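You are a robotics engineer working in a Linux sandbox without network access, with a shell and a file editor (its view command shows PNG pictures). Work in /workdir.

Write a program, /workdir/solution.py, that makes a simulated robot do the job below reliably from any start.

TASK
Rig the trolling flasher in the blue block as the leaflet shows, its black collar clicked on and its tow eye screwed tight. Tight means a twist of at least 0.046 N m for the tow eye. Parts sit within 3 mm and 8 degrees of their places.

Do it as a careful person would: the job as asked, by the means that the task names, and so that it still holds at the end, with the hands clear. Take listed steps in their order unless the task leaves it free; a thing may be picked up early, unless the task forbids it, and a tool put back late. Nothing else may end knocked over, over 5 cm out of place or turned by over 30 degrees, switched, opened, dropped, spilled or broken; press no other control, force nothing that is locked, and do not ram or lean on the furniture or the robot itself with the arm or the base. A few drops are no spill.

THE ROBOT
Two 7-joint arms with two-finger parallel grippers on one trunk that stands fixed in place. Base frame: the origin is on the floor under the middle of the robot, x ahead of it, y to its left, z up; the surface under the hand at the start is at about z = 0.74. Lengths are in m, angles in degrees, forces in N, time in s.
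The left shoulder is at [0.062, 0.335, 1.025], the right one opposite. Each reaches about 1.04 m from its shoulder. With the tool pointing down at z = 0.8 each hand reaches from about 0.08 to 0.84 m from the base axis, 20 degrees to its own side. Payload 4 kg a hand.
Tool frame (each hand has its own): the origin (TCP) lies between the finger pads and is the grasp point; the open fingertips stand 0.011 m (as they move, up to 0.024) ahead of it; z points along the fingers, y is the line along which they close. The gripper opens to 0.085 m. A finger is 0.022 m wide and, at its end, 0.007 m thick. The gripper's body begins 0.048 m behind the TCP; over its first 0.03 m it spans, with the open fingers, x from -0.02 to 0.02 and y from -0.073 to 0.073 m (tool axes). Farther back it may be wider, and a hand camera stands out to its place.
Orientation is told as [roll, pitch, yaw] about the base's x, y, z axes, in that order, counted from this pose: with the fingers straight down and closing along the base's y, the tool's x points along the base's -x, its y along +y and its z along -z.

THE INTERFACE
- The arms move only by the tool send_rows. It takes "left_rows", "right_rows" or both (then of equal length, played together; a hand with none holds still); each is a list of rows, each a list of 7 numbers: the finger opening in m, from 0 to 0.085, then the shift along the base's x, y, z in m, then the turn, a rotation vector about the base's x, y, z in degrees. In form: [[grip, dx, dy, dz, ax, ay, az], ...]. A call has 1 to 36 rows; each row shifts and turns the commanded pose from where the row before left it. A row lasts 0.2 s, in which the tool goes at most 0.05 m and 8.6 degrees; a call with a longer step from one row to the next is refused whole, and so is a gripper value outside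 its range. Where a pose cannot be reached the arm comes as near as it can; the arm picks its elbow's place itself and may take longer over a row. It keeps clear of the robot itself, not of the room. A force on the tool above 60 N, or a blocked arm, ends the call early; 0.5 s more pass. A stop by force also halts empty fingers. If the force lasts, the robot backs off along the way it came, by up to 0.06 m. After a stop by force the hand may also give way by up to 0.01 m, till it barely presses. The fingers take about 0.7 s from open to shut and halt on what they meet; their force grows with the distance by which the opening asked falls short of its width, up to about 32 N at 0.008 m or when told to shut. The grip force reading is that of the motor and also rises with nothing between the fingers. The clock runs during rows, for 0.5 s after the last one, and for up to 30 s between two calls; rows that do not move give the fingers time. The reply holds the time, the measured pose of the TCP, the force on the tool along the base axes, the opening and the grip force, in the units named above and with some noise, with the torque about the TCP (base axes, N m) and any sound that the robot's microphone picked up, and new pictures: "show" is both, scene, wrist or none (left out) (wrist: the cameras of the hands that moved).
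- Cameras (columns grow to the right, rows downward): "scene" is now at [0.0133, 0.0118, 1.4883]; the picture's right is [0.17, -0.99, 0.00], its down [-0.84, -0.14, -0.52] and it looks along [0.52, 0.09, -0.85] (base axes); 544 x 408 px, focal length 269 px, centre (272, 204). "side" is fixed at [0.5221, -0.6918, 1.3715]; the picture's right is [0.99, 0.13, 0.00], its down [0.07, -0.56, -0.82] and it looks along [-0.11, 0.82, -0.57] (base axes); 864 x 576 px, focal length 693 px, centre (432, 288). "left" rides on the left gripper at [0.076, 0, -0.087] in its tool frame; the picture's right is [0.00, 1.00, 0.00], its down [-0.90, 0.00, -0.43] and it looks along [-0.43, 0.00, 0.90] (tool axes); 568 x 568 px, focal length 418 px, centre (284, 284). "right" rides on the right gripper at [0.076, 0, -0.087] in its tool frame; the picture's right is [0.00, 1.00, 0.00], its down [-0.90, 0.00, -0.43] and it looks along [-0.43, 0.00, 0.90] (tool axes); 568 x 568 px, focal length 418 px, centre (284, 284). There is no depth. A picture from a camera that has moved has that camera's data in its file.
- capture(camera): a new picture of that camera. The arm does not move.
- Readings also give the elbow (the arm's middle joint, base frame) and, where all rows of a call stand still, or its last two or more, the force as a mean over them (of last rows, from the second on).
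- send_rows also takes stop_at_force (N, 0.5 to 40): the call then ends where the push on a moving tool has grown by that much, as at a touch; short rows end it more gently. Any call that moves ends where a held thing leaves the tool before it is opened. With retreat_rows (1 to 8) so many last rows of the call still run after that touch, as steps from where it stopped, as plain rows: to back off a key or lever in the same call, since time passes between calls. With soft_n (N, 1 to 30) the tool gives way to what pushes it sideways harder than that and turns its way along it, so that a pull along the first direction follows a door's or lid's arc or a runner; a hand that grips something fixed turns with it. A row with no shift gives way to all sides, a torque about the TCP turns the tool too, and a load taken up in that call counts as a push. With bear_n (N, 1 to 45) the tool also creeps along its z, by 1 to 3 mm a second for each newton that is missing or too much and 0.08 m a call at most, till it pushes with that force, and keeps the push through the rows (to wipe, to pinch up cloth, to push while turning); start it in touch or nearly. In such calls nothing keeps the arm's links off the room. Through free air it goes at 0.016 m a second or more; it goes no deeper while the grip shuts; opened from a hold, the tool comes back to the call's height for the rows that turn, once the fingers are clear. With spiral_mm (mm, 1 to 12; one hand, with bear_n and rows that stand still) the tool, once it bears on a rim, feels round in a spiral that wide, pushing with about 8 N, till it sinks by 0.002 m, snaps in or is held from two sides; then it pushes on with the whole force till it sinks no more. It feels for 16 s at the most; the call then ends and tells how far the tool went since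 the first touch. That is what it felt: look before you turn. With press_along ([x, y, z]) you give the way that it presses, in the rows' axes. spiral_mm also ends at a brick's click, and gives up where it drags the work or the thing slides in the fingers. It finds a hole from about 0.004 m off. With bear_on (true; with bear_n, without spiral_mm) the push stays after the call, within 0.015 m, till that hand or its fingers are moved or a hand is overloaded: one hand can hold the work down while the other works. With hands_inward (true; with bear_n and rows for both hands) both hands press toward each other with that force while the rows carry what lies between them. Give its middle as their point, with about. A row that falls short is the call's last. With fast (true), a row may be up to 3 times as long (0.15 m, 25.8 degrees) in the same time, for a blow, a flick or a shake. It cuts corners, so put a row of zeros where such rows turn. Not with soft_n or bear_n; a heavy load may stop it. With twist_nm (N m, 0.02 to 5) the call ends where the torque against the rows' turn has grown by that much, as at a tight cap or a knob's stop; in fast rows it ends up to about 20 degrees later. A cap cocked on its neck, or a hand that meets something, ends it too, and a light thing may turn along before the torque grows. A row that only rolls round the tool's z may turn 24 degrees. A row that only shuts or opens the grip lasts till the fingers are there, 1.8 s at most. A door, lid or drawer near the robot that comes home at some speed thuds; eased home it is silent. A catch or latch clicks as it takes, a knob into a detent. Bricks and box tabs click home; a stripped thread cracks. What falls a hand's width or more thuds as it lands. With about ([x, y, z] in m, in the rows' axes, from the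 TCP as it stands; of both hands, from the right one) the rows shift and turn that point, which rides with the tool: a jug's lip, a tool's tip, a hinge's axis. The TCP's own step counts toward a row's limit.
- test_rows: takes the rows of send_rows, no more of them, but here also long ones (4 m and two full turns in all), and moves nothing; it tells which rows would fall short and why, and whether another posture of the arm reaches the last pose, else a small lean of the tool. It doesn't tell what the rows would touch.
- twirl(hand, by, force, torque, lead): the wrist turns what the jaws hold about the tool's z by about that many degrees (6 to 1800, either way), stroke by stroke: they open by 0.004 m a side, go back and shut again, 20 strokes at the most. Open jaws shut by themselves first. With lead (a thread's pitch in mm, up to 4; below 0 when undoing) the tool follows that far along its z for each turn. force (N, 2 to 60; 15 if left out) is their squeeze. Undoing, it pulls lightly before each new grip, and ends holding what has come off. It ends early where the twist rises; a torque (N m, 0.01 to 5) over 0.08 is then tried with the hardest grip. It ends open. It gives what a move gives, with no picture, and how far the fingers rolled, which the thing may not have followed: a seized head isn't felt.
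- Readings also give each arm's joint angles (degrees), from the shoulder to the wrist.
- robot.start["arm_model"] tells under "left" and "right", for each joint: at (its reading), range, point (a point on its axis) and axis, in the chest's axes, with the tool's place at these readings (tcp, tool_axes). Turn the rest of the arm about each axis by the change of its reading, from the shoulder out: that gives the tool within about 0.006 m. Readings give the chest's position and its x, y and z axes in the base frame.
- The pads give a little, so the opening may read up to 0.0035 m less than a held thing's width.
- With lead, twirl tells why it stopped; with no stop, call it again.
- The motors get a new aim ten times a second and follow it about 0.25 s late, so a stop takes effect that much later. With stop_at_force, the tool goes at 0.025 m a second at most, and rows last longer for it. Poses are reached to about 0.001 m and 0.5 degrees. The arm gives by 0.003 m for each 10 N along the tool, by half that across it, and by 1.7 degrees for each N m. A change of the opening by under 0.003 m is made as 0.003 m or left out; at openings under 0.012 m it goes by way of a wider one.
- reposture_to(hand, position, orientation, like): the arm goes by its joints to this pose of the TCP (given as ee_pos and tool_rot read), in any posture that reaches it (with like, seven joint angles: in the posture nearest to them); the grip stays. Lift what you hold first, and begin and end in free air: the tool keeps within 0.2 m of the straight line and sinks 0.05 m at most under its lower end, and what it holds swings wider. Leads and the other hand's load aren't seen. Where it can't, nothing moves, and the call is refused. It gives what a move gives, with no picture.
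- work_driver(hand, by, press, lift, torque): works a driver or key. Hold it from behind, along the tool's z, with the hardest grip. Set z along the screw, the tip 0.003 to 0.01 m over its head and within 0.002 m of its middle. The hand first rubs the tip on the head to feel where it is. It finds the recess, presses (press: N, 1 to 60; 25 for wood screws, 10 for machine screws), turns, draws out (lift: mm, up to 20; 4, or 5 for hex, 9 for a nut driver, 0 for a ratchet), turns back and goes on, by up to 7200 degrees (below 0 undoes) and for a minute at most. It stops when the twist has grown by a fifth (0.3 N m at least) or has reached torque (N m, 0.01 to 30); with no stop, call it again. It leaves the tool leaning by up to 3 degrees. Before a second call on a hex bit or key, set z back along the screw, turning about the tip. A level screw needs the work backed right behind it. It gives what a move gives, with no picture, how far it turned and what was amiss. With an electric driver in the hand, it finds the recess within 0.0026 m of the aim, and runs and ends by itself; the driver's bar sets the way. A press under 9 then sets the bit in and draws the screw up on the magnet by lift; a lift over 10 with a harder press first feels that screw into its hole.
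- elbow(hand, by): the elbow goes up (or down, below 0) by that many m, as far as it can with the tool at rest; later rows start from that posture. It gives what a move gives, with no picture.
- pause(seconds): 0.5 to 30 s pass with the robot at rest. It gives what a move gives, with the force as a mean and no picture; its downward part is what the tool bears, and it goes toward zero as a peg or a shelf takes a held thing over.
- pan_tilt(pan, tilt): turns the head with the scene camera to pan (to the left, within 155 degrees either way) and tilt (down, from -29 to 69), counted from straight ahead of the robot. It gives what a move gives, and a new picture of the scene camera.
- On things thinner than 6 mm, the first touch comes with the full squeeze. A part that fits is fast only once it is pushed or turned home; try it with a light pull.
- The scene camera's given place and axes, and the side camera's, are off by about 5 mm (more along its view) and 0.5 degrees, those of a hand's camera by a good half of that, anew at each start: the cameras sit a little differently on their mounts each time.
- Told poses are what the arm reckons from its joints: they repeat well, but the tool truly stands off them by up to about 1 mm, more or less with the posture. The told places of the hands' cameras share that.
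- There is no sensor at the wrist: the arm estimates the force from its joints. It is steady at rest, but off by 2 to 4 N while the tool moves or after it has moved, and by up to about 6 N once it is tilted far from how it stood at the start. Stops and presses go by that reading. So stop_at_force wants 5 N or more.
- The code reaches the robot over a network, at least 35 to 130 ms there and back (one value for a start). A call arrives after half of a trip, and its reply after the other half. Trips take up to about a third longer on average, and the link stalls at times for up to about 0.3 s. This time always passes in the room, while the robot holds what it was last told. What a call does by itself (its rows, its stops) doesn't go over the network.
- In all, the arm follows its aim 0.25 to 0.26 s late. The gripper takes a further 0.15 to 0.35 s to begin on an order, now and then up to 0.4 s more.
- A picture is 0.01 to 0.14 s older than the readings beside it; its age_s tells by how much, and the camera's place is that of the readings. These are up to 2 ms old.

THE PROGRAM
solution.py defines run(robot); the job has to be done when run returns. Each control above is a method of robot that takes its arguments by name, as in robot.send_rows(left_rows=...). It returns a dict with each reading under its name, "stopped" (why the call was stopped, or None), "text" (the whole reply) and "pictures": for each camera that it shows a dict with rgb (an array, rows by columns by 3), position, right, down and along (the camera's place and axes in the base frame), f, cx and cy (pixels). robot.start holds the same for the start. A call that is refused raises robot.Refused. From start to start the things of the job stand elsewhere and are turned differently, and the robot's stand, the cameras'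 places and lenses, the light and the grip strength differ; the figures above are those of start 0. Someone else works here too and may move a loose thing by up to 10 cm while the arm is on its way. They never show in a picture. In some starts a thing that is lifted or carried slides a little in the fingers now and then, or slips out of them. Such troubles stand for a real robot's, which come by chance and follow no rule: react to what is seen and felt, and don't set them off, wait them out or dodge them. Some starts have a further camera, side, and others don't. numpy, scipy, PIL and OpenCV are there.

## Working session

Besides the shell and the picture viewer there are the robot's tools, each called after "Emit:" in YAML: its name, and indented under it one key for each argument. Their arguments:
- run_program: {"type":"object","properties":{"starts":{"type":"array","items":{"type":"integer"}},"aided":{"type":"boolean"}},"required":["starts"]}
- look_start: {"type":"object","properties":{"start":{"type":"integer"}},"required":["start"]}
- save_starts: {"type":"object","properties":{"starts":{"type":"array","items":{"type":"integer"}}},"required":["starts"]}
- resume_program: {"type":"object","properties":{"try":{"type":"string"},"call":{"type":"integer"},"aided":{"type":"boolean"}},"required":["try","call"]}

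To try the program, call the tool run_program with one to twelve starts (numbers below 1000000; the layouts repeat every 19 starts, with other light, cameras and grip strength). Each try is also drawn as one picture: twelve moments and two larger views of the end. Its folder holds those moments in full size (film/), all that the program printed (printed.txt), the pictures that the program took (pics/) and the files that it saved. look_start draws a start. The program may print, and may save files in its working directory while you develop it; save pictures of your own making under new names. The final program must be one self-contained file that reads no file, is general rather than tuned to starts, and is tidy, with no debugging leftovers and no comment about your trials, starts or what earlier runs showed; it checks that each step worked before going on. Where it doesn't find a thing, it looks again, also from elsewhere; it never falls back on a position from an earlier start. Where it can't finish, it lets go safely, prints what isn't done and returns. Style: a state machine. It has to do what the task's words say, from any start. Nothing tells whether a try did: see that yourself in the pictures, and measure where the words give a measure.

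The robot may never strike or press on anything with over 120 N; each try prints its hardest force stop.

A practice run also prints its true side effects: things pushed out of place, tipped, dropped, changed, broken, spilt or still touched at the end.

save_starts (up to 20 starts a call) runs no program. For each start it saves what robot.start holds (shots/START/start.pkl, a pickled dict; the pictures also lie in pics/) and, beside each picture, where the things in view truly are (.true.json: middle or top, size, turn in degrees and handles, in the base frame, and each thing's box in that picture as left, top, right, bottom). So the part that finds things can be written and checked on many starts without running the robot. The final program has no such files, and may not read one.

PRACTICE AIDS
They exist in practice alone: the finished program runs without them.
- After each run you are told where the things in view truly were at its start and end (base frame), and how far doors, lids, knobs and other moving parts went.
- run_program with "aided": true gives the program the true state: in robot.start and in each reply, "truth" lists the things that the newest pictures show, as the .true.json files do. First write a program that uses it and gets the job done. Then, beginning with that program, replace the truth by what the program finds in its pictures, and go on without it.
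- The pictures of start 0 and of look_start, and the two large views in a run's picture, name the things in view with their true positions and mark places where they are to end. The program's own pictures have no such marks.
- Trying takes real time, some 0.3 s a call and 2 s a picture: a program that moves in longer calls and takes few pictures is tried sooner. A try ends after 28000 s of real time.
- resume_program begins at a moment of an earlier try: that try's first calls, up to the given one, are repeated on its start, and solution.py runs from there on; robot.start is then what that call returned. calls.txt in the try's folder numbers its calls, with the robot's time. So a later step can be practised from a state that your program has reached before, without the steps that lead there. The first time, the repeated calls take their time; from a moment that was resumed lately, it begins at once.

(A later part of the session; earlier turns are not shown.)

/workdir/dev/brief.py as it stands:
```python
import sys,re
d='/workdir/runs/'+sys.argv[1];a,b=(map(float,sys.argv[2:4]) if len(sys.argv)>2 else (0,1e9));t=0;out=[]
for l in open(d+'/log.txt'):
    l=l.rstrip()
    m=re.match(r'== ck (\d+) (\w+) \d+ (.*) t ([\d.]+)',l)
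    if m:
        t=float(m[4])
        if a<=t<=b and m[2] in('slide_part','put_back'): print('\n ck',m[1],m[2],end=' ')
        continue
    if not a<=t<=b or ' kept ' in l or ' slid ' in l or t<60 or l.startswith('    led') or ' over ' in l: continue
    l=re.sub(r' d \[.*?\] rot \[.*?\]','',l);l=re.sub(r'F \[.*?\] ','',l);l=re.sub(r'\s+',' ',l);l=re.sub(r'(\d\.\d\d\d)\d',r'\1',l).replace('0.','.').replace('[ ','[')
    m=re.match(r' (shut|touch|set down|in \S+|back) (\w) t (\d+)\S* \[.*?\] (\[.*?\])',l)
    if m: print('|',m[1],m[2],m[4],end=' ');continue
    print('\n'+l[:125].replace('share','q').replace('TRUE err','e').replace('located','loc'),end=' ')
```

```bash
cd /workdir; sed -i "s/.replace('0.','.')//" dev/brief.py; python3 dev/brief.py 024_start83 100 1400 | cut -c1-190; python3 dev/brief.py 024_start84 100 1400| cut -c1-190
```

```text
#040 survey leaf [0.525 -0.269 0.761 ] lean 90.0 yaw 106.8 q 0.832 
#041 loc leaf [0.525 -0.271 0.761] lean 91.8 yaw -74.9 q 0.783 e [-0.8 0.3 1.4] tilt 94 yaw -75.0 
 ck 56 slide_part | touch r [-75 -25] 
#042 loc leaf [0.527 -0.271 0.759] lean 90.0 yaw -77.6 q 0.825 e [0.2 2.6 -1.7] tilt 94 yaw -76.0 
#043 loc leaf [0.526 -0.272 0.759] lean 90.0 yaw -77.6 q 0.856 e [-0.5 1.2 -1.6] tilt 94 yaw -76.0 
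 ck 72 slide_part | touch r [-78 -25] 
#044 loc leaf [0.528 -0.274 0.759] lean 90.0 yaw -80.3 q 0.837 e [0.3 2. -1.3] tilt 94 yaw -79.0 
#045 loc leaf [0.528 -0.276 0.759] lean 90.0 yaw -80.3 q 0.860 e [-0.3 1. -1.7] tilt 94 yaw -79.0 
 ck 88 slide_part | touch r [-80 -25] 
#046 loc leaf [0.531 -0.279 0.759] lean 90.0 yaw -84.6 q 0.832 e [-0.8 1.3 -1.2] tilt 94 yaw -82.0 
#047 loc leaf [0.531 -0.279 0.760] lean 93.2 yaw -82.5 q 0.796 e [-0.5 0.2 0.7] tilt 94 yaw -82.0 
 ck 108 slide_part | touch r [-82 0] 
#048 loc leaf [0.532 -0.277 0.759 ] lean 90.0 yaw -87.5 q 0.842 e [-0.1 1.4 -2. ] tilt 94 yaw -85.0 
#049 loc leaf [0.532 -0.278 0.760] lean 90.0 yaw -86.8 q 0.787 e [-0.1 0.1 -0.7] tilt 94 yaw -85.0 
 ck 125 slide_part | touch r [-87 -38] 
#050 loc leaf [0.536 -0.262 0.759] lean 90.0 yaw -52.4 q 0.831 e [-0.4 0.6 0.7] tilt 90 yaw -53.0 
#051 loc leaf [0.536 -0.263 0.759] lean 90.0 yaw -53.4 q 0.874 e [-0.8 0.1 0.1] tilt 90 yaw -53.0 
 ck 144 slide_part | touch r [-53 0] 
 [STOP 155] stopped in row 8 (right hand): the held thing left the tool; the commanded pose is now the measured one [0.059, 0 
!! Step 1: the leaf does not come to lie as it should. 
#070 loc leaf [0.512 -0.210 0.758] lean 90.0 yaw -29.6 q 0.869 e [-0.5 0.4 -0.6] tilt 90 yaw -29.0 
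 ck 183 slide_part 
#071 loc core tube [0.474 -0.114 0.77 ] lean 0.0 yaw -0.1 q 0.792 e [-0.5 0.4 0.4] tilt 0 yaw -90.0 | shut r [-30 52] 
#073 held core tube [-0.004 -0. 0.017] lean 128.0 yaw -43.1 q 0.940 e [-0.7 0.5 -0.7] tilt 0 yaw -90.0 | set down r [116 54] 
 ck 203 slide_part | touch r [-30 -38] 
 [STOP 215] stopped in row 7 (right hand): the held thing left the tool; the commanded pose is now the measured one [0.060, 0 
#074 loc leaf [0.513 -0.275 0.759] lean 90.0 yaw -29.1 q 0.923 e [-0.1 0.6 0.1] tilt 90 yaw -29.0 
 ck 219 slide_part 
!! Step 1: there is no way to slide the leaf. 
#093 loc leaf [0.513 -0.274 0.758] lean 90.0 yaw -28.4 q 0.865 e [0.2 0.9 -0.4] tilt 90 yaw -29.0 
 ck 241 slide_part 
!! Step 1: there is no way to slide the leaf. 
!! EXPERIMENT leaf GIVEN UP t 902.8 
#112 loc disc star [0.439 0.299 0.777] lean 0.3 yaw -0.1 q 0.702 e [-0.3 -0.3 -2. ] tilt 0 yaw -90.0 | shut r [90 52] 
#113 held disc star [-0.006 -0. 0.014] lean 127.9 yaw 90.0 q 0.000 e [-0.5 -0.2 -1. ] tilt 0 yaw -90.0 
!! DROP disc star [-0.052 -0.068 0. ] t 926.4 
!! Step 1: dropped on purpose. 
#131 survey disc star [0.387 0.229 0.758] lean 0.0 yaw 89.2 q 0.684 
#132 loc disc star [0.386 0.229 0.757] lean 0.0 yaw 0.1 q 0.616 e [-0.3 -0.9 -1.7] tilt 0 yaw -90.0 
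 ck 305 slide_part | touch r [90 38] 
#133 loc disc star [0.364 0.192 0.758] lean 0.0 yaw -1.0 q 0.673 e [-0.1 0.4 -0.8] tilt 0 yaw -91.0 
 ck 316 slide_part | touch r [89 38] 
#134 loc disc star [0.401 0.202 0.757] lean 0.0 yaw -0.6 q 0.621 e [-0.4 -0.9 -1.9] tilt 0 yaw -91.0 
#135 loc disc star [0.401 0.202 0.757] lean 0.0 yaw 88.8 q 0.620 e [-0.4 -0.9 -1.7] tilt 0 yaw -91.0 
 ck 331 slide_part | touch l [-91 0] 
#136 loc disc star [0.410 0.159 0.759] lean 0.0 yaw -0.5 q 0.642 e [0.5 -0.8 0.5] tilt 0 yaw -91.0 
 ck 346 slide_part 
#137 loc leaf carrier [0.493 0.162 0.784] lean 0.0 yaw 34.7 q 0.673 e [-0. 0.4 -1.5] tilt 0 yaw -56.0 | shut l [-70 52] 
#139 held leaf carrier [-0.006 0.000 0.019] lean 127.7 yaw -99.4 q 0.645 e [-0. -0.1 -0.8] tilt 0 yaw -56.0 | set down l [-109 54] 
 ck 364 slide_part | touch l [-75 0] 
#140 loc disc star [0.484 0.23 0.759] lean 0.0 yaw 90.1 q 0.662 e [0.5 -0. 0.5] tilt 0 yaw -89.0 
#141 loc disc star [0.484 0.229 0.758] lean 0.0 yaw 0.6 q 0.647 e [0.4 -0.2 -0.7] tilt 0 yaw -89.0 
 ck 381 slide_part | touch l [-59 0] 
#142 loc disc star [0.533 0.258 0.759] lean 0.0 yaw 1.0 q 0.611 e [-0.7 -0.8 0.7] tilt 0 yaw -90.0 
#143 loc disc star [0.534 0.257 0.758] lean 0.0 yaw 0.4 q 0.658 e [0.8 -1.3 -0.3] tilt 0 yaw -90.0 
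!! Step 1: the disc star does not come to lie as it should. 
!! Not done: shaft, keel weight, green bead, star bush, disc star, collar, red bead, leaf carrier, core tube, leaf, leaf, lea 

#040 loc leaf [0.459 -0.412 0.833] lean 2.4 yaw 0.8 q 0.752 e [-0.1 -0.7 -0.2] tilt 2 yaw 0.0 | shut r [1 -7] 
#041 held leaf [0.000 -0. 0.017 ] lean 172.0 yaw -0.1 q 0.000 e [-0.7 0. -0.1] tilt 2 yaw 1.0 
!! DROP leaf [-0.008 -0.032 0. ] t 193.7 
!! Step 1: dropped on purpose. 
#059 survey leaf [0.443 -0.480 0.823] lean 20.8 yaw -23.3 q 0.359 
#060 loc leaf [0.456 -0.520 0.745] lean 106.2 yaw 3.4 q 0.799 e [0.8 -0. 1.5] tilt 106 yaw 3.0 
#061 loc leaf [0.455 -0.520 0.743] lean 107.0 yaw 3.2 q 0.758 e [-0. -0.2 0.3] tilt 106 yaw 3.0 | shut r [-87 -23] 
 ck 95 put_back 
#062 held leaf [0.030 0. 0.014] lean 95.8 yaw -89.9 q 0.855 e [-0.1 0.6 -0.8] tilt 3 yaw -179.0 | in 6.4 r [91 86] | in 16.2 r [91 86] | in 16.1 r [90 86] | in 16.1 r [91 86] | in 16.0 r [90
!! Step 1: the leaf does not go into the rack. 
 ck 128 put_back 
#068 held leaf [0.030 0.000 0.014] lean 96.8 yaw -89.9 q 0.835 e [-0.1 0.5 -1.4] tilt 4 yaw -179.0 | in 5.3 r [90 85] | in 16.1 r [91 85] | in 16.0 r [90 85] | in 16.2 r [91 85] | in 16.4 r 
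!! Step 1: the leaf does not go into the rack. 
 ck 158 put_back 
#074 held leaf [0.029 0.000 0.014 ] lean 97.2 yaw -89.9 q 0.850 e [0.1 0.5 -1.2] tilt 4 yaw -180.0 | in 5.0 r [90 85] 
#076 loc leaf [0.462 -0.408 0.832] lean 0.7 yaw -179.5 q 0.698 e [1.8 0.5 -1.7] tilt 1 yaw -180.0 | shut r [-179 -7] 
#077 held leaf [0.001 0. 0.018 ] lean 172.2 yaw 0.2 q 0.000 e [2.4 0.7 -1.8] tilt 0 yaw -180.0 
!! EXPERIMENT leaf RECOVERED t 477.4 | in 0.2 r [0 -9] 
#079 loc disc star [0.438 0.199 0.775] lean 1.0 yaw -0.2 q 0.673 e [-1.5 -0.8 -3.7] tilt 0 yaw -90.0 | shut r [90 53] 
#080 held disc star [-0.006 -0. 0.014 ] lean 128.0 yaw 90.0 q 0.000 e [-1.5 -1.3 -3.9] tilt 0 yaw -90.0 
!! DROP disc star [-0.058 -0.086 0. ] t 525.9 
!! Step 1: dropped on purpose. 
#098 survey disc star [0.379 0.110 0.760] lean 0.0 yaw 4.8 q 0.681 
#099 loc disc star [0.379 0.112 0.758] lean 0.0 yaw 5.4 q 0.662 e [0. 0.4 -0.4] tilt 0 yaw -85.0 
 ck 225 slide_part | touch r [66 25] 
#100 loc disc star [0.356 0.141 0.757] lean 0.0 yaw 4.3 q 0.613 e [-3.1 -0.3 -2.1] tilt 0 yaw -86.0 
#101 loc disc star [0.356 0.141 0.759] lean 0.0 yaw 5.0 q 0.617 e [-3.2 -0.5 -0. ] tilt 0 yaw -86.0 
 ck 244 slide_part | touch r [80 25] 
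#102 loc disc star [0.299 0.174 0.756] lean 0.0 yaw 3.9 q 0.655 e [-1.4 -1.6 -2.8] tilt 0 yaw -87.0 
#103 loc disc star [0.298 0.174 0.756] lean 0.0 yaw 3.6 q 0.649 e [-2.2 -1.6 -2.6] tilt 0 yaw -87.0 
 ck 261 slide_part | touch r [94 38] 
#104 loc disc star [0.293 0.229 0.757] lean 0.0 yaw 2.6 q 0.668 e [-2.2 -2. -1.7] tilt 0 yaw -88.0 
 ck 275 slide_part | touch l [3 -25] 
#105 loc disc star [0.301 0.284 0.759 ] lean 0.0 yaw 1.7 q 0.611 e [-1. 0.3 -0.2] tilt 0 yaw -88.0 
#106 loc disc star [0.300 0.282 0.755] lean 0.0 yaw 1.6 q 0.586 e [-1.2 -1.4 -3.6] tilt 0 yaw -88.0 
 ck 298 slide_part | touch l [2 -25] 
#107 loc disc star [0.301 0.298 0.752] lean 17.6 yaw 0.4 q 0.507 e [-0.1 -1.5 -2.3] tilt 19 yaw -90.0 
 ck 318 slide_part | touch l [0 -25] 
#108 loc disc star [0.335 0.302 0.754] lean 16.2 yaw 86.3 q 0.562 e [0.5 -1.3 -0. ] tilt 17 yaw -93.0 | shut l [87 36] 
#109 held disc star [-0.006 -0. 0.014] lean 128.0 yaw -0.1 q 0.000 e [-0.8 -1.4 -0.4] tilt 17 yaw -93.0 
!! EXPERIMENT disc star RECOVERED t 959.6 
 [REFUSED reposture_to] it found no way there; nothing moved {'hand': 'left', 'position': [0.27, 0.25, 0.85], 'orientation':  
 [REFUSED reposture_to] it found no way there; nothing moved {'hand': 'left', 'position': [0.44, 0.21, 0.9], 'orientation': [ | back l [-90 51] 
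#110 loc leaf [0.458 -0.410 0.833] lean 1.1 yaw 1.0 q 0.787 e [-0.9 -0.4 -0.3] tilt 1 yaw 0.0 | shut r [1 -7] 
#111 held leaf [0.000 0. 0.016] lean 171.7 yaw -0.0 q 0.000 e [0.1 -0.4 -0.3] tilt 1 yaw 1.0 
!! DROP leaf [-0.037 -0.011 0. ] t 1018.4 
!! Step 1: dropped on purpose. 
#129 survey leaf [0.393 -0.418 0.763] lean 95.2 yaw -173.5 q 0.651 
#130 loc leaf [0.329 -0.417 0.772] lean 83.3 yaw 4.1 q 0.573 e [-4.3 0.1 -3.6] tilt 84 yaw -1.0 | shut r [-1 -9] 
 ck 399 put_back | set down r [4 -2] 
#131 loc leaf [0.243 -0.088 0.771] lean 89.9 yaw 0.0 q 0.718 e [-28.4 -79.1 -1.5] tilt 96 yaw -176.0 
#132 loc leaf [0.272 -0.184 0.818] lean 30.9 yaw 90.1 q 0.777 e [-15.3 -145.4 19.6] tilt 96 yaw -176.0 
#133 loc leaf [0.245 -0.291 0.769] lean 80.8 yaw -161.6 q 0.559 e [-219.5 12.7 -39.4] tilt 1 yaw 0.0 
#134 loc leaf [0.188 -0.244 0.74 ] lean 90.0 yaw -88.6 q 0.417 e [-113.2 -206.2 -33. ] tilt 96 yaw -176.0 
!! Step 1: the leaf is not where it was. 
#152 survey leaf [0.229 -0.256 0.741] lean 91.2 yaw -174.7 q 0.502 
#153 survey nose cone [0.369 -0.292 0.76 ] lean 0.0 yaw 0.0 q 0.725 
#154 loc leaf [0.189 -0.280 0.74 ] lean 90.0 yaw -100.8 q 0.369 e [-111.7 -236.2 -33. ] tilt 96 yaw -176.0 
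!! Step 1: the leaf is not where it was. 
#172 survey leaf [0.228 -0.146 0.741] lean 91.3 yaw -174.5 q 0.633 
!! Not done: shaft, keel weight, green bead, star bush, disc star, collar, red bead, leaf carrier, core tube, leaf, leaf, lea 
```

```bash
cd /workdir; python3 dev/brief.py 024_start85 100 1400 | cut -c1-170 | grep -v held; python3 dev/brief.py 024_start88 680 1400| cut -c1-170
```

```text
#061 loc disc star [0.521 0.189 0.762] lean 7.5 yaw 88.2 q 0.575 e [-0.3 -0.3 -2.5] tilt 8 yaw -92.0 
 ck 75 slide_part | touch l [-77 0] 
#062 loc disc star [0.521 0.193 0.760] lean 0.0 yaw 87.0 q 0.569 e [-1.3 -0.1 -3.6] tilt 8 yaw -92.0 
#063 loc disc star [0.522 0.193 0.765] lean 6.9 yaw 87.7 q 0.612 e [-0.8 -0.2 1.6] tilt 8 yaw -92.0 
#064 loc disc star [0.522 0.193 0.762] lean 8.7 yaw 88.3 q 0.584 e [-0.5 -0.1 -1.9] tilt 8 yaw -92.0 
 ck 97 slide_part | touch l [-77 0] 
#065 loc disc star [0.523 0.197 0.767] lean 5.2 yaw -2.1 q 0.562 e [-0.3 -0.4 3.3] tilt 8 yaw -92.0 
#066 loc disc star [0.524 0.197 0.757] lean 0.0 yaw -1.7 q 0.579 e [0.1 -0.7 -6.7] tilt 8 yaw -92.0 
 ck 116 slide_part | touch l [-2 0] 
#067 loc disc star [0.524 0.223 0.766] lean 7.3 yaw -8.2 q 0.602 e [-0.2 -0.7 2.5] tilt 7 yaw -99.0 
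#068 loc disc star [0.524 0.223 0.762] lean 8.1 yaw -8.7 q 0.583 e [-0.6 -0.8 -2. ] tilt 7 yaw -99.0 
 ck 136 slide_part | touch l [-9 0] 
#069 loc disc star [0.523 0.288 0.759 ] lean 0.0 yaw 79.5 q 0.648 e [-0.3 -0.8 -0.2] tilt 0 yaw -101.0 
#070 loc disc star [0.524 0.287 0.759] lean 0.0 yaw 79.6 q 0.665 e [0.2 -1.2 0.7] tilt 0 yaw -101.0 
 ck 152 slide_part | touch l [4 0] 
#071 loc disc star [0.518 0.371 0.748] lean 12.6 yaw 89.5 q 0.555 e [0.1 -1.4 -2.3] tilt 13 yaw -90.0 
#072 loc disc star [0.518 0.371 0.749 ] lean 11.8 yaw 90.2 q 0.566 e [0.9 -1.8 -2.2] tilt 13 yaw -90.0 
!! Step 1: the disc star does not come to lie as it should. 
#091 survey red bead [0.493 0.184 0.764 ] lean 0.0 yaw -0.0 q 0.740 
#092 loc disc star [0.519 0.371 0.750] lean 15.0 yaw 0.2 q 0.570 e [1.1 -1.4 -0.5] tilt 13 yaw -90.0 | shut l [90 37] 
!! EXPERIMENT disc star RECOVERED t 607.1 | back l [30 51] 
#094 loc leaf [0.609 -0.360 0.834] lean 0.5 yaw 0.4 q 0.693 e [-1.2 -0.3 0.6] tilt 1 yaw 0.0 | shut r [0 -7] 
!! DROP leaf [0.01 0.04 0. ] t 649.5 
!! Step 1: dropped on purpose. 
#113 survey leaf [0.686 -0.328 0.759] lean 90.0 yaw 107.5 q 0.851 
#114 loc leaf [0.686 -0.329 0.758] lean 94.4 yaw -73.4 q 0.754 e [-0.5 -0.6 0.4] tilt 94 yaw -73.0 
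 ck 248 slide_part | touch r [-73 0] 
#115 loc leaf [0.688 -0.333 0.759] lean 90.0 yaw -80.3 q 0.803 e [-1.4 1.7 -0.6] tilt 94 yaw -78.0 
#116 loc leaf [0.688 -0.333 0.759] lean 90.0 yaw -79.6 q 0.822 e [-1.2 0.7 -0.3] tilt 94 yaw -78.0 
 ck 264 slide_part | touch r [-79 0] 
#117 loc leaf [0.689 -0.338 0.759] lean 90.0 yaw -86.0 q 0.863 e [-1.2 1.1 -0.6] tilt 94 yaw -83.0 
#118 loc leaf [0.690 -0.338 0.759] lean 90.0 yaw -84.7 q 0.826 e [-0.8 0.7 -0.5] tilt 94 yaw -83.0 
 ck 278 slide_part | touch r [-85 0] 
#119 loc leaf [0.690 -0.342 0.759] lean 90.0 yaw -88.4 q 0.866 e [-1.5 1.1 -0.8] tilt 94 yaw -85.0 
#120 loc leaf [0.691 -0.341 0.760] lean 90.0 yaw -86.6 q 0.810 e [-0.8 0.3 0.2] tilt 94 yaw -85.0 
 ck 292 slide_part | touch r [-86 0] 
#121 loc leaf [0.690 -0.345 0.759 ] lean 90.0 yaw -90.4 q 0.855 e [-1.2 0.9 -1. ] tilt 94 yaw -87.0 
#122 loc leaf [0.691 -0.345 0.759] lean 90.0 yaw -89.0 q 0.818 e [-0.9 0.1 -0.2] tilt 94 yaw -87.0 
 ck 308 slide_part 
#123 loc green bead [0.646 -0.317 0.763] lean 0.0 yaw -0.0 q 0.933 e [-0.5 0.7 0.2] tilt 0 yaw -73.0 | shut r [-15 -25] 
 ck 325 slide_part 
!! Step 1: the red bead does not come to lie as it should. 
#144 loc leaf [0.692 -0.344 0.760] lean 94.4 yaw -87.1 q 0.775 e [0.4 -0.4 2.4] tilt 94 yaw -87.0 
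 ck 352 slide_part | touch r [-86 -25] 
#145 loc leaf [0.694 -0.337 0.759] lean 90.0 yaw -74.4 q 0.780 e [-0.9 0. -0.2] tilt 94 yaw -75.0 
#146 loc leaf [0.694 -0.339 0.760] lean 90.0 yaw -77.2 q 0.779 e [-1.2 0. 0.1] tilt 94 yaw -75.0 
 ck 370 slide_part 
#147 loc red bead [0.697 -0.216 0.745] lean 0.0 yaw -0.0 q 0.826 e [-0. -0.1 0.6] tilt 0 yaw -178.0 | shut r [-180 0] 
 ck 390 slide_part 
#150 loc leaf hood [0.521 -0.331 0.771] lean 0.0 yaw 1.1 q 0.723 e [-0.1 0.1 -0.7] tilt 0 yaw -133.0 | shut r [61 52] 
!! Not done: shaft, keel weight, green bead, star bush, disc star, collar, red bead, leaf carrier, core tube, leaf, leaf, lea 

#096 survey leaf [0.584 -0.182 0.774] lean 88.8 yaw 66.4 q 0.719 
#097 loc leaf [0.583 -0.183 0.776] lean 84.3 yaw 11.6 q 0.643 e [-0.3 -0.3 0.9] tilt 84 yaw 6.0 | shut r [6 -16] 
 ck 281 put_back | set down r [-3 -22] 
#098 loc leaf [0.346 -0.062 0.776] lean 85.5 yaw -2.8 q 0.658 e [-1.4 -0.9 1.1] tilt 84 yaw -3.0 | shut r [-3 -18] 
 ck 297 put_back | set down r [-3 -22] 
#099 loc leaf [0.352 -0.060 0.759] lean 90.0 yaw -109.1 q 0.868 e [0.9 -0.4 0.8] tilt 90 yaw -110.0 
#100 loc leaf [0.292 -0.156 0.771] lean 89.9 yaw -0.0 q 0.852 e [-30.2 -76.7 12.5] tilt 90 yaw -110.0 
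#101 loc leaf [0.293 -0.235 0.771] lean 90.0 yaw -0.0 q 0.824 e [-29.1 -155.9 12.3] tilt 90 yaw -110.0 
#102 loc leaf [0.297 -0.315 0.776] lean 77.6 yaw 26.6 q 0.484 e [-217.7 -71.5 -34.2] tilt 1 yaw 0.0 
#103 loc leaf [0.243 -0.301 0.750] lean 87.8 yaw 5.2 q 0.475 e [-80.9 -221.2 -9.6] tilt 90 yaw -110.0 
#104 loc leaf [0.220 -0.199 0.750] lean 87.0 yaw 14.7 q 0.382 e [-97.3 -179.3 -9.8] tilt 90 yaw -110.0 
!! Step 1: the leaf is not where it was. 
#122 survey leaf [0.294 -0.040 0.758] lean 90.0 yaw -109.0 q 0.510 
#123 loc leaf [0.352 -0.060 0.759] lean 90.0 yaw -108.9 q 0.802 e [1.2 -0.4 0.8] tilt 90 yaw -110.0 
 ck 349 slide_part | touch l [-109 0] 
#124 loc leaf [0.389 -0.088 0.759] lean 90.0 yaw -31.8 q 0.912 e [-0.6 0.4 0.2] tilt 90 yaw -32.0 
 ck 363 slide_part | touch r [-32 0] 
 [STOP 373] stopped in row 6 (right hand): the held thing left the tool; the commanded pose is now the measured one [0.057, 0 
#125 loc leaf [0.380 -0.183 0.759] lean 90.0 yaw -7.0 q 0.883 e [0.7 0.8 0.2] tilt 90 yaw -7.0 
 ck 377 slide_part | touch r [-7 -12] 
#126 loc leaf [0.366 -0.233 0.759] lean 90.0 yaw -0.8 q 0.879 e [0.7 0.2 0.1] tilt 90 yaw -1.0 
!! Step 1: the leaf does not come to lie as it should. 
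#145 loc leaf [0.366 -0.233 0.758] lean 90.0 yaw -0.8 q 0.891 e [1.3 0.5 -0.5] tilt 90 yaw -1.0 
 ck 416 slide_part | touch r [-1 -12] 
#146 loc leaf [0.357 -0.301 0.766] lean 69.3 yaw -0.1 q 0.814 e [0.5 -0.9 0.9] tilt 69 yaw 0.0 | shut r [90 -9] 
 ck 433 put_back 
#147 held leaf [0.034 -0.000 -0.001] lean 119.2 yaw 89.7 q 0.769 e [-0.3 -1.3 0.9] tilt 1 yaw 4.0 | in 17.3 r [94 61] | in 17.2 r [94 61] | in 10.0 r [94 61] | in -2.0 r 
#152 loc leaf [0.510 -0.256 0.834] lean 0.5 yaw 3.3 q 0.679 e [-0. -0.7 2.6] tilt 2 yaw 3.0 | shut r [3 -8] 
#153 held leaf [0.000 0. 0.017] lean 172.1 yaw 0.2 q 0.000 e [-0.3 -0.4 2.9] tilt 1 yaw 4.0 
!! EXPERIMENT leaf RECOVERED t 1347.2 | in 18.9 r [4 -8] | in 0.0 r [4 -8] 
!! Not done: shaft, keel weight, green bead, star bush, disc star, collar, red bead, leaf carrier, core tube, leaf, leaf, lea 
```

```bash
cd /workdir; wc -l src/*; cat mk.sh; cat src/a_geom.py; cat src/b_arm.py
```

```text
   135 src/a_geom.py
   329 src/b_arm.py
   353 src/c_shapes.py
   191 src/d_world.py
   307 src/e2_survey.py
   174 src/e_motion.py
   120 src/f_grasp.py
  1014 src/g_job.py
  2623 total
#!/bin/bash
# usage: mk.sh [UNTIL] [RESUME file]
cd /workdir
(cat src/*.py dev/dbg.py; echo "UNTIL=${1:-99};RESUME='${2:+/workdir/$2}'"; cat ${DRIVE:-dev/drive.py}) > solution.py
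python3 -c "exec(open('/workdir/solution.py').read())"
"""Rigs the trolling flasher in the blue block, in the order of its leaflet."""
import collections
import contextlib
import copy
import itertools

import cv2
import numpy as np
from scipy.spatial import cKDTree
from scipy.spatial.transform import Rotation

MM = 0.001
UP = np.array([0.0, 0.0, 1.0])
FINGERS_DOWN = np.diag([-1.0, 1.0, -1.0])
TABLE_Z, BOARD_Z = 0.74, 0.758
QUARTER = np.array([[0.0, 1.0], [-1.0, 0.0]])


class Trouble(Exception):
    """A step did not work out."""


# ---------------------------------------------------------------- geometry

def unit(v):
    v = np.asarray(v, float)
    return v / np.maximum(np.linalg.norm(v, axis=-1, keepdims=True), 1e-12)


def norm(v):
    return np.linalg.norm(v, axis=-1)


def turn(rotvec):
    """Rotation matrix of a rotation vector in radians."""
    x, y, z = rotvec
    angle = np.sqrt(x * x + y * y + z * z) + 1e-15
    k = np.array([[0, -z, y], [z, 0, -x], [-y, x, 0]]) / angle
    return np.eye(3) + np.sin(angle) * k + (1 - np.cos(angle)) * k @ k


def rotvec(R):
    return Rotation.from_matrix(R).as_rotvec()


def spin(degrees):
    return turn(UP * np.radians(degrees))


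def heading(degrees):
    return spin(degrees)[:, 0]


def pitch(degrees):
    return turn([0, np.radians(degrees), 0])


def tipped(az, degrees):
    """The turn that leans the vertical toward az."""
    return turn(heading(az + 90) * np.radians(degrees))


def azimuth(v):
    return np.degrees(np.arctan2(v[1], v[0]))


def wrap(degrees, period=360.0):
    return (degrees + period / 2) % period - period / 2


def lean(axis):
    """Angle between an axis and the vertical, in degrees."""
    return np.degrees(np.arccos(np.clip(axis[2], -1, 1)))


def angle_between(A, B):
    """How far two sets of axes are turned from each other, in degrees."""
    return np.degrees(np.arccos(np.clip((np.sum(A * B) - 1) / 2, -1, 1)))


def swing(a, b):
    """Shortest rotation that takes direction a to direction b."""
    a, b = unit(a), unit(b)
    normal = np.cross(a, b)
    if norm(normal) < 1e-9:
        normal = np.cross(a, [0.6, 0.8, 0.0] if abs(a[2]) > 0.5 else UP) * 1e-9
    return turn(unit(normal) * np.arctan2(norm(normal), a @ b))


def hand(az, tilt):
    """Tool axes with the camera side toward az; tilt swings the fingers that way, camera on top."""
    return spin(az) @ pitch(-tilt) @ np.diag([1.0, -1.0, -1.0])


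def hand_angles(R):
    az = azimuth(R[:, 1]) + 90
    return wrap(az), np.degrees(np.arctan2(R[:, 2] @ heading(az), -R[2, 2]))


def at_height(p, z):
    return np.array([p[0], p[1], z])


class Pose:
    """Place and axes of a frame."""

    def __init__(self, p=(0, 0, 0), R=None):
        self.p = np.array(p, float)
        self.R = np.eye(3) if R is None else np.array(R, float)

    def __call__(self, points):
        return np.asarray(points) @ self.R.T + self.p

    def __matmul__(self, other):
        return Pose(self(other.p), self.R @ other.R)

    def local(self, points):
        return (np.asarray(points) - self.p) @ self.R

    def inverse(self):
        return Pose(-self.p @ self.R, self.R.T)

    def shifted(self, by):
        return Pose(self.p + by, self.R)

    def nudged(self, x):
        return Pose(self.p + x[:3], turn(x[3:]) @ self.R)

    @property
    def axis(self):
        return self.R[:, 2]

    @property
    def yaw(self):
        return azimuth(self.R[:, 0])


# ---------------------------------------------------------------- pictures

def sample(img, uv):
    shape = uv.shape[:-1]
    flat = uv.reshape(shape[0], -1, 2).astype(np.float32)
    got = cv2.remap(img, flat[..., 0], flat[..., 1], cv2.INTER_LINEAR, borderMode=cv2.BORDER_REPLICATE)
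    return got.reshape(*shape, -1)


def segment(a, b, count):
    """Points along a straight edge, and its direction at each."""
    a, b = np.array(a, float), np.array(b, float)
    return a + (np.arange(count)[:, None] + 0.5) / count * (b - a), np.tile(unit(b - a), (count, 1))


def stack(pieces):
    return tuple(np.concatenate(column) for column in zip(*pieces))


def refine(residuals, x, sigma, rounds=2, prior=None):
    """Gauss-Newton steps on residuals(x), with a prior of spread sigma."""
    x, sigma = np.array(x, float), np.asarray(sigma, float)
    prior = np.zeros(len(x)) if prior is None else prior
    for _ in range(rounds):
        r = residuals(x)
        J = np.array([(residuals(x + step) - r) * 100 for step in np.diag(sigma) / 100]).T
        x -= sigma * np.linalg.solve(J.T @ J + np.eye(len(x)), J.T @ r + (x - prior) / sigma)
    return x


class View:
    """A picture with the pose of its camera (axes: right, down, along)."""

    def __init__(self, picture, camera, tool=None, opening=0.085):
        self.rgb = np.asarray(picture["rgb"])[..., :3]
        self.camera, self.tool, self.opening, self.bench = camera, tool, opening, None
        self.f = picture["f"]
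        self.centre = np.array([picture["cx"], picture["cy"]]) - 0.5
        self.size = np.array(self.rgb.shape[1::-1])
        self.img = cv2.GaussianBlur((self.rgb.astype(np.float32) / 255) ** 0.6, (0, 0), 0.7)
        self.covered = finger_mask(self) if tool else np.zeros(self.rgb.shape[:2], np.uint8)

    def in_hand(self, held=Pose()):
        """The same picture, with its camera given in the frame of the tool or of what it holds."""
        view = copy.copy(self)
        view.camera, view.tool = (self.tool @ held).inverse() @ self.camera, held.inverse()
        return view

    def project(self, points):
        q = self.camera.local(points)
        return q[..., :2] / np.maximum(q[..., 2:], 1e-3) * self.f + self.centre

    def contains(self, uv, margin=3):
        return np.all((uv >= margin) & (uv < self.size - margin), axis=-1)

    def rays(self, uv):
        xy = (np.asarray(uv, float) - self.centre) / self.f
        return np.concatenate([xy, np.ones_like(xy[..., :1])], -1) @ self.camera.R.T

    def hit(self, uv, z):
        """Where pixels lie in the level plane at height z."""
        d = self.rays(uv)
        return self.camera.p + d * (z - self.camera.p[2]) / d[..., 2:]

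    def outline(self, points, tangents):
        """Pixels of edge points, and the edges' normals there."""
        uv = self.project(points)
        return uv, unit(self.project(points + 1e-4 * tangents) - uv) @ QUARTER

    def contrast(self, uv, normals, reach, sign=None):
        """Edge strength along the normals, in steps of half a pixel."""
        steps = np.arange(-reach - 1, reach + 1.01, 0.5)
        line = uv[:, None] + steps[None, :, None] * normals[:, None]
        side = 1.5 * (normals @ QUARTER)[:, None]
        profile = (sample(self.img, line - side) + sample(self.img, line) + sample(self.img, line + side)) / 3
        slope = profile[:, 2:] - profile[:, :-2]
        strength = norm(slope)
        if sign is not None:
            signed = np.maximum(0, slope.sum(2) * sign[:, None] / np.sqrt(3))
            strength = np.where(sign[:, None] == 0, strength, signed)
        return steps[1:-1], strength

    def nearest_edges(self, uv, normals, reach, sign=None):
        """Offset and strength of the best edge near each pixel."""
        steps, g = self.contrast(uv, normals, reach, sign)
        peak = (g[:, 1:-1] >= g[:, :-2]) & (g[:, 1:-1] > g[:, 2:])
        merit = peak * np.sqrt(g[:, 1:-1]) * np.exp(-0.5 * (steps[1:-1] / reach) ** 2)
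        k, i = merit.argmax(1) + 1, np.arange(len(uv))
        a, b, c = g[i, k - 1], g[i, k], g[i, k + 1]
        offset = steps[k] + 0.5 * np.clip(0.5 * (a - c) / np.minimum(a - 2 * b + c, -1e-6), -0.5, 0.5)
        return offset, b * (merit.max(1) > 0)


# ---------------------------------------------------------------- the hand

CAMERA_MOUNT = Pose([0.0762, 0, -0.0867], np.array([[0, 1, 0], [-0.9023, 0, -0.4311], [-0.4311, 0, 0.9023]]).T)
PAD_HALF, PAD_LENGTH, OPEN = 11 * MM, 37.5 * MM, 0.085


def fingertip(opening):
    """How far the fingertips stand ahead of the TCP."""
    return np.sqrt(57.15 ** 2 - (opening / MM / 2 - 5.3) ** 2) * MM - 32.9 * MM


def pad_edges():
    """Edges of the open pads in the tool frame, with the way to their brighter side."""
    face, tip = 42.6, 10.4
    lines = [((11, face + 1.35, -25), (11, face + 1.35, 5), 14, (0, 1, 0)),
             ((11, face + 6.45, -25), (11, face + 6.45, -8), 8, (0, -1, 0)),
             ((11, face + 2, -27.1), (11, face + 5.5, -27.1), 6, (0, 0, 1)),
             ((-11, face, -25), (-11, face, 5), 14, (0, -1, 0)),
             ((-6, face, tip), (5, face, tip), 8, (0, -1, 0)),
             ((10, face + 1.5, 8.1), (10, face + 5, 8.1), 5, (0, 0, 0))]
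    pieces = []
    for mirror in ([1, 1, 1], [1, -1, 1]):
        for a, b, count, bright in lines:
            points, tangents = segment(a, b, count)
            pieces.append((points * mirror * MM, tangents * mirror, np.tile(bright, (count, 1)) * mirror))
    return stack(pieces)


def find_mount(picture):
    """The camera's pose on the hand, from where it sees the open pads; and the share of edges that fit."""
    points, tangents, bright = pad_edges()
    sigma = np.repeat([2.5 * MM, 0.004], 3)
    view = View(picture, CAMERA_MOUNT)

    def pixels(x):
        view.camera = CAMERA_MOUNT.nudged(x)
        return view.project(points)

    target, normals = view.outline(points, tangents)
    sign = np.sign(np.round(((view.project(points + 1e-4 * bright) - target) * normals).sum(1), 6))
    gray = cv2.GaussianBlur(view.img.mean(2), (0, 0), 1.5)
    slope = np.dstack([cv2.Sobel(gray, -1, 1, 0), cv2.Sobel(gray, -1, 0, 1)]) / 8
    shifts = np.mgrid[-42:43:1.5, -42:43:1.5].reshape(2, -1).T
    for side in np.split(np.arange(len(points)), 2):
        g = (sample(slope, target[side, None] + shifts) * normals[side, None]).sum(2) * sign[side, None]
        target[side] += shifts[np.clip(g, -0.02, 0.02).mean(0).argmax()]
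    x = refine(lambda x: (pixels(x) - target).ravel() / 10, np.zeros(6), sigma)
    for reach in (6, 4, 3, 2, 2):
        uv = pixels(x)
        offset, strength = view.nearest_edges(uv, normals, reach, sign)
        target = uv + normals * offset[:, None]
        for _ in range(3):
            miss = ((pixels(x) - target) * normals).sum(1)
            weight = np.clip(strength / 0.02, 0, 1) / np.sqrt(1 + (4 * miss / reach) ** 2) / 0.4
            x = refine(lambda x: ((pixels(x) - target) * normals).sum(1) * weight, x, sigma, 1)
    return CAMERA_MOUNT.nudged(x), np.mean((abs(miss) < 0.7) & (strength > 0.01))


class Chain:
    """Kinematics of one arm, to tell in advance what it can reach and where its elbow will go."""

    def __init__(self, start, name):
        model = start["arm_model"][name]
        chest = Pose(start["chest position"], np.array(start["chest axes"]).T)
        self.zero, self.limits = np.array(model["at"]), np.array(model["range"])
        self.points, self.axes = chest(model["point"]), unit(np.array(model["axis"]) @ chest.R.T)
        self.tool = chest @ Pose(model["tcp"], Rotation.from_matrix(np.array(model["tool_axes"]).T).as_matrix())
        self.shoulder = self.points[1]

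    def forward(self, q):
        """The tool's pose, and a point and the axis of each joint."""
        R, t = np.eye(3), np.zeros(3)
        points, axes = np.zeros((7, 3)), np.zeros((7, 3))
        for i, angle in enumerate(np.radians(q - self.zero)):
            points[i], axes[i] = R @ self.points[i] + t, R @ self.axes[i]
            R = R @ turn(self.axes[i] * angle)
            t = points[i] - R @ self.points[i]
        return Pose(t, R) @ self.tool, points, axes

    def wrist(self, pose):
        """The wrist's place for a tool pose, from the shoulder."""
        return pose.p - 0.31 * pose.axis - self.shoulder

    def solve(self, q, pose, rounds, free=1.0):
        """The joint angles nearest to q that give a pose, or None."""
        for _ in range(rounds):
            tool, points, axes = self.forward(q)
            error = np.r_[pose.p - tool.p, 0.3 * rotvec(pose.R @ tool.R.T)]
            if norm(error) < 4e-4:
                return q
            J = np.vstack([np.cross(axes, tool.p - points).T, 0.3 * axes.T]) * free
            dq = np.degrees(J.T @ np.linalg.solve(J @ J.T + 2e-5 * np.eye(6), error))
            q = q + dq * min(1, 30 / abs(dq).max())
        return None

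    def within(self, q):
        """Whether the joints are off their stops, with the wrist bent the usual way and the upper arm not leaning back."""
        return np.all((q > self.limits[:, 0] + 4) & (q < self.limits[:, 1] - 3)) and q[5] > 8 and q[1] > -20

    def postures(self, pose):
        """Joint angles for a pose, those with the elbow highest first."""
        wrist = self.wrist(pose)
        for swivel in (0, 20, -20, 45, -45) if 0.265 < norm(wrist) < 0.728 else ():
            seed = np.array([azimuth(wrist) * self.axes[0, 2] + 0.7 * swivel, 35, swivel, 100, 0, 50, 0])
            q = self.solve(seed, pose, 25, np.arange(7) != 2)
            if q is not None and wrap(q[5]) < 0:
                q = self.solve(q * [1, 1, 1, 1, 1, -1, 1] + [0, 0, 0, 0, 180, 0, 180], pose, 6)
            if q is not None and self.within(wrap(q)):
                yield wrap(q)

    def follow(self, q, poses):
        """The joint angles along a path of small steps; None if it meets a stop or whips the arm round."""
        track = []
        for pose in poses:
            last, q = q, self.solve(q, pose, 6)
            if q is None or not self.within(q) or (track and abs(q - last).max() > 13):
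                return None
            track.append(q)
        return track

    def hops(self, a, b):
        """Stops on the straight way by the joints from a to b, between which the tool neither swings wide nor sags."""
        places = np.array([self.forward(q)[0].p for q in np.linspace(a, b, 9)])
        swings = norm(places - np.linspace(places[0], places[-1], 9)).max()
        if swings < 0.12 and places[[0, -1], 2].min() - places[:, 2].min() < 0.03 and abs(b - a).max() < 165:
            return [b]
        return self.hops(a, (a + b) / 2) + self.hops((a + b) / 2, b)

    def lifted(self, q, height):
        """A posture like q with the tool at a height at least, drawn toward the shoulder if that is out of reach."""
        pose = self.forward(q)[0]
        pose = pose.shifted(UP * max(0.0, height - pose.p[2]))
        while norm(self.wrist(pose)) > 0.71:
            pose = pose.shifted(-0.01 * unit(self.wrist(pose) * [1, 1, 0]))
        return self.solve(q, pose, 25)


class Arm:
    """One arm with its gripper and camera. Rows are steps of the commanded pose, which is kept as aim."""

    def __init__(self, robot, name):
        self.robot, self.name = robot, name
        self.chain = Chain(robot.start, name)
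        self.mount = CAMERA_MOUNT
        self.load, self.held, self.lost, self.width = None, None, None, 0.0
        self.read(robot.start)
        self.aim, self.grip = self.pose, min(OPEN, self.opening)
        self.heard = ""

    def read(self, reply):
        self.reply = reply
        angles = Rotation.from_euler("xyz", reply[self.name + "_tool_rot"], degrees=True)
        self.pose = Pose(reply[self.name + "_ee_pos"], angles.as_matrix() @ FINGERS_DOWN)
        self.opening = reply[self.name + "_opening"]
        self.force = np.array(reply[self.name + "_force"])
        self.joints = np.array(reply[self.name + "_joint angles"])

    def rows(self, poses, step=0.045, turn_step=8.0):
        rows, last = [], self.aim
        for pose in poses:
            change = np.r_[pose.p - last.p, np.degrees(rotvec(pose.R @ last.R.T))]
            count = int(np.ceil(max(norm(change[:3]) / step, norm(change[3:]) / turn_step, 1e-9)))
            rows += [[self.grip, *map(float, change / count)]] * count
            last = pose
        return rows

    def move(self, *poses, step=0.045, turn_step=8.0, rest=0, show=None, **options):
        """Moves through poses and tells whether it got to the last."""
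        rows = self.rows(poses, step, turn_step) + [[self.grip, 0, 0, 0, 0, 0, 0]] * rest
        for first in range(0, len(rows), 36):
            batch = rows[first:first + 36]
            if show and first + 36 >= len(rows):
                options["show"] = show
            self.read(self.robot.send_rows(**{self.name + "_rows": batch}, **options))
            self.heard += self.reply["text"]
            for row in batch:
                self.aim = self.aim.nudged(np.r_[row[1:4], np.radians(row[4:])])
            astray = norm(self.pose.p - self.aim.p) > 6 * MM or norm(rotvec(self.pose.R @ self.aim.R.T)) > 0.04
            if self.reply["stopped"] or astray or "bear_n" in options:
                self.aim = self.pose
                self.check_load()
                return False
            self.check_load()
        return True

    def press(self, force, way, *poses, rest=4, turn_step=0.7):
        """Pushes along a way, also while it moves slowly through poses."""
        self.move(*poses, step=0.004, turn_step=turn_step, rest=rest, bear_n=force, press_along=list(map(float, way)))

    def take_stock(self):
        """Reads anew where the arm is, after a call that was broken off."""
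        self.read(self.robot.pause(seconds=0.5))
        self.aim = self.pose

    def check_load(self):
        if self.load and self.opening < max(self.width / 2, self.width - 5 * MM):
            name, self.load, self.lost = self.load.kind.name, None, self.pose @ self.held
            raise Trouble("the %s slipped from the fingers" % name)

    def settle(self, pose, point=(0, 0, 0), rise=9 * MM):
        """Comes down to a pose again and again, aiming off till a point of the tool stands where it should."""
        offset = np.zeros(3)
        for _ in range(4):
            aim = pose.shifted(offset)
            self.move(aim.shifted([2 * MM, 2 * MM, rise]), *[aim.shifted(UP * rise * k / 6) for k in (3, 2, 1, 0)], rest=1)
            miss = pose(point) - self.pose(point)
            if norm(miss[:2]) < 0.35 * MM:
                break
            offset += 0.8 * np.clip(miss, -2 * MM, 2 * MM)

    def slide(self, by, step=0.045, **options):
        return self.move(self.aim.shifted(by), step=step, **options)

    def set_grip(self, opening, rest=2):
        self.grip = float(np.clip(opening, 0, OPEN))
        self.move(rest=rest)

    def reposture(self, pose, joints):
        angles = Rotation.from_matrix(pose.R @ FINGERS_DOWN).as_euler("xyz", degrees=True)
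        try:
            self.read(self.robot.reposture_to(hand=self.name, position=pose.p.tolist(), orientation=angles.tolist(),
                                              like=joints.tolist()))
        except self.robot.Refused:
            return False
        self.aim = pose if norm(pose.p - self.pose.p) < 4 * MM else self.pose
        self.check_load()
        return True

    def look(self, *poses, **options):
        """A picture of the hand's camera, taken at rest after the given move."""
        self.move(*poses, rest=2, show="wrist", **options)
        pictures = self.reply["pictures"]
        picture = pictures.get(self.name) or self.robot.capture(camera=self.name)["pictures"][self.name]
        return View(picture, self.pose @ self.mount, self.pose, self.opening)
```

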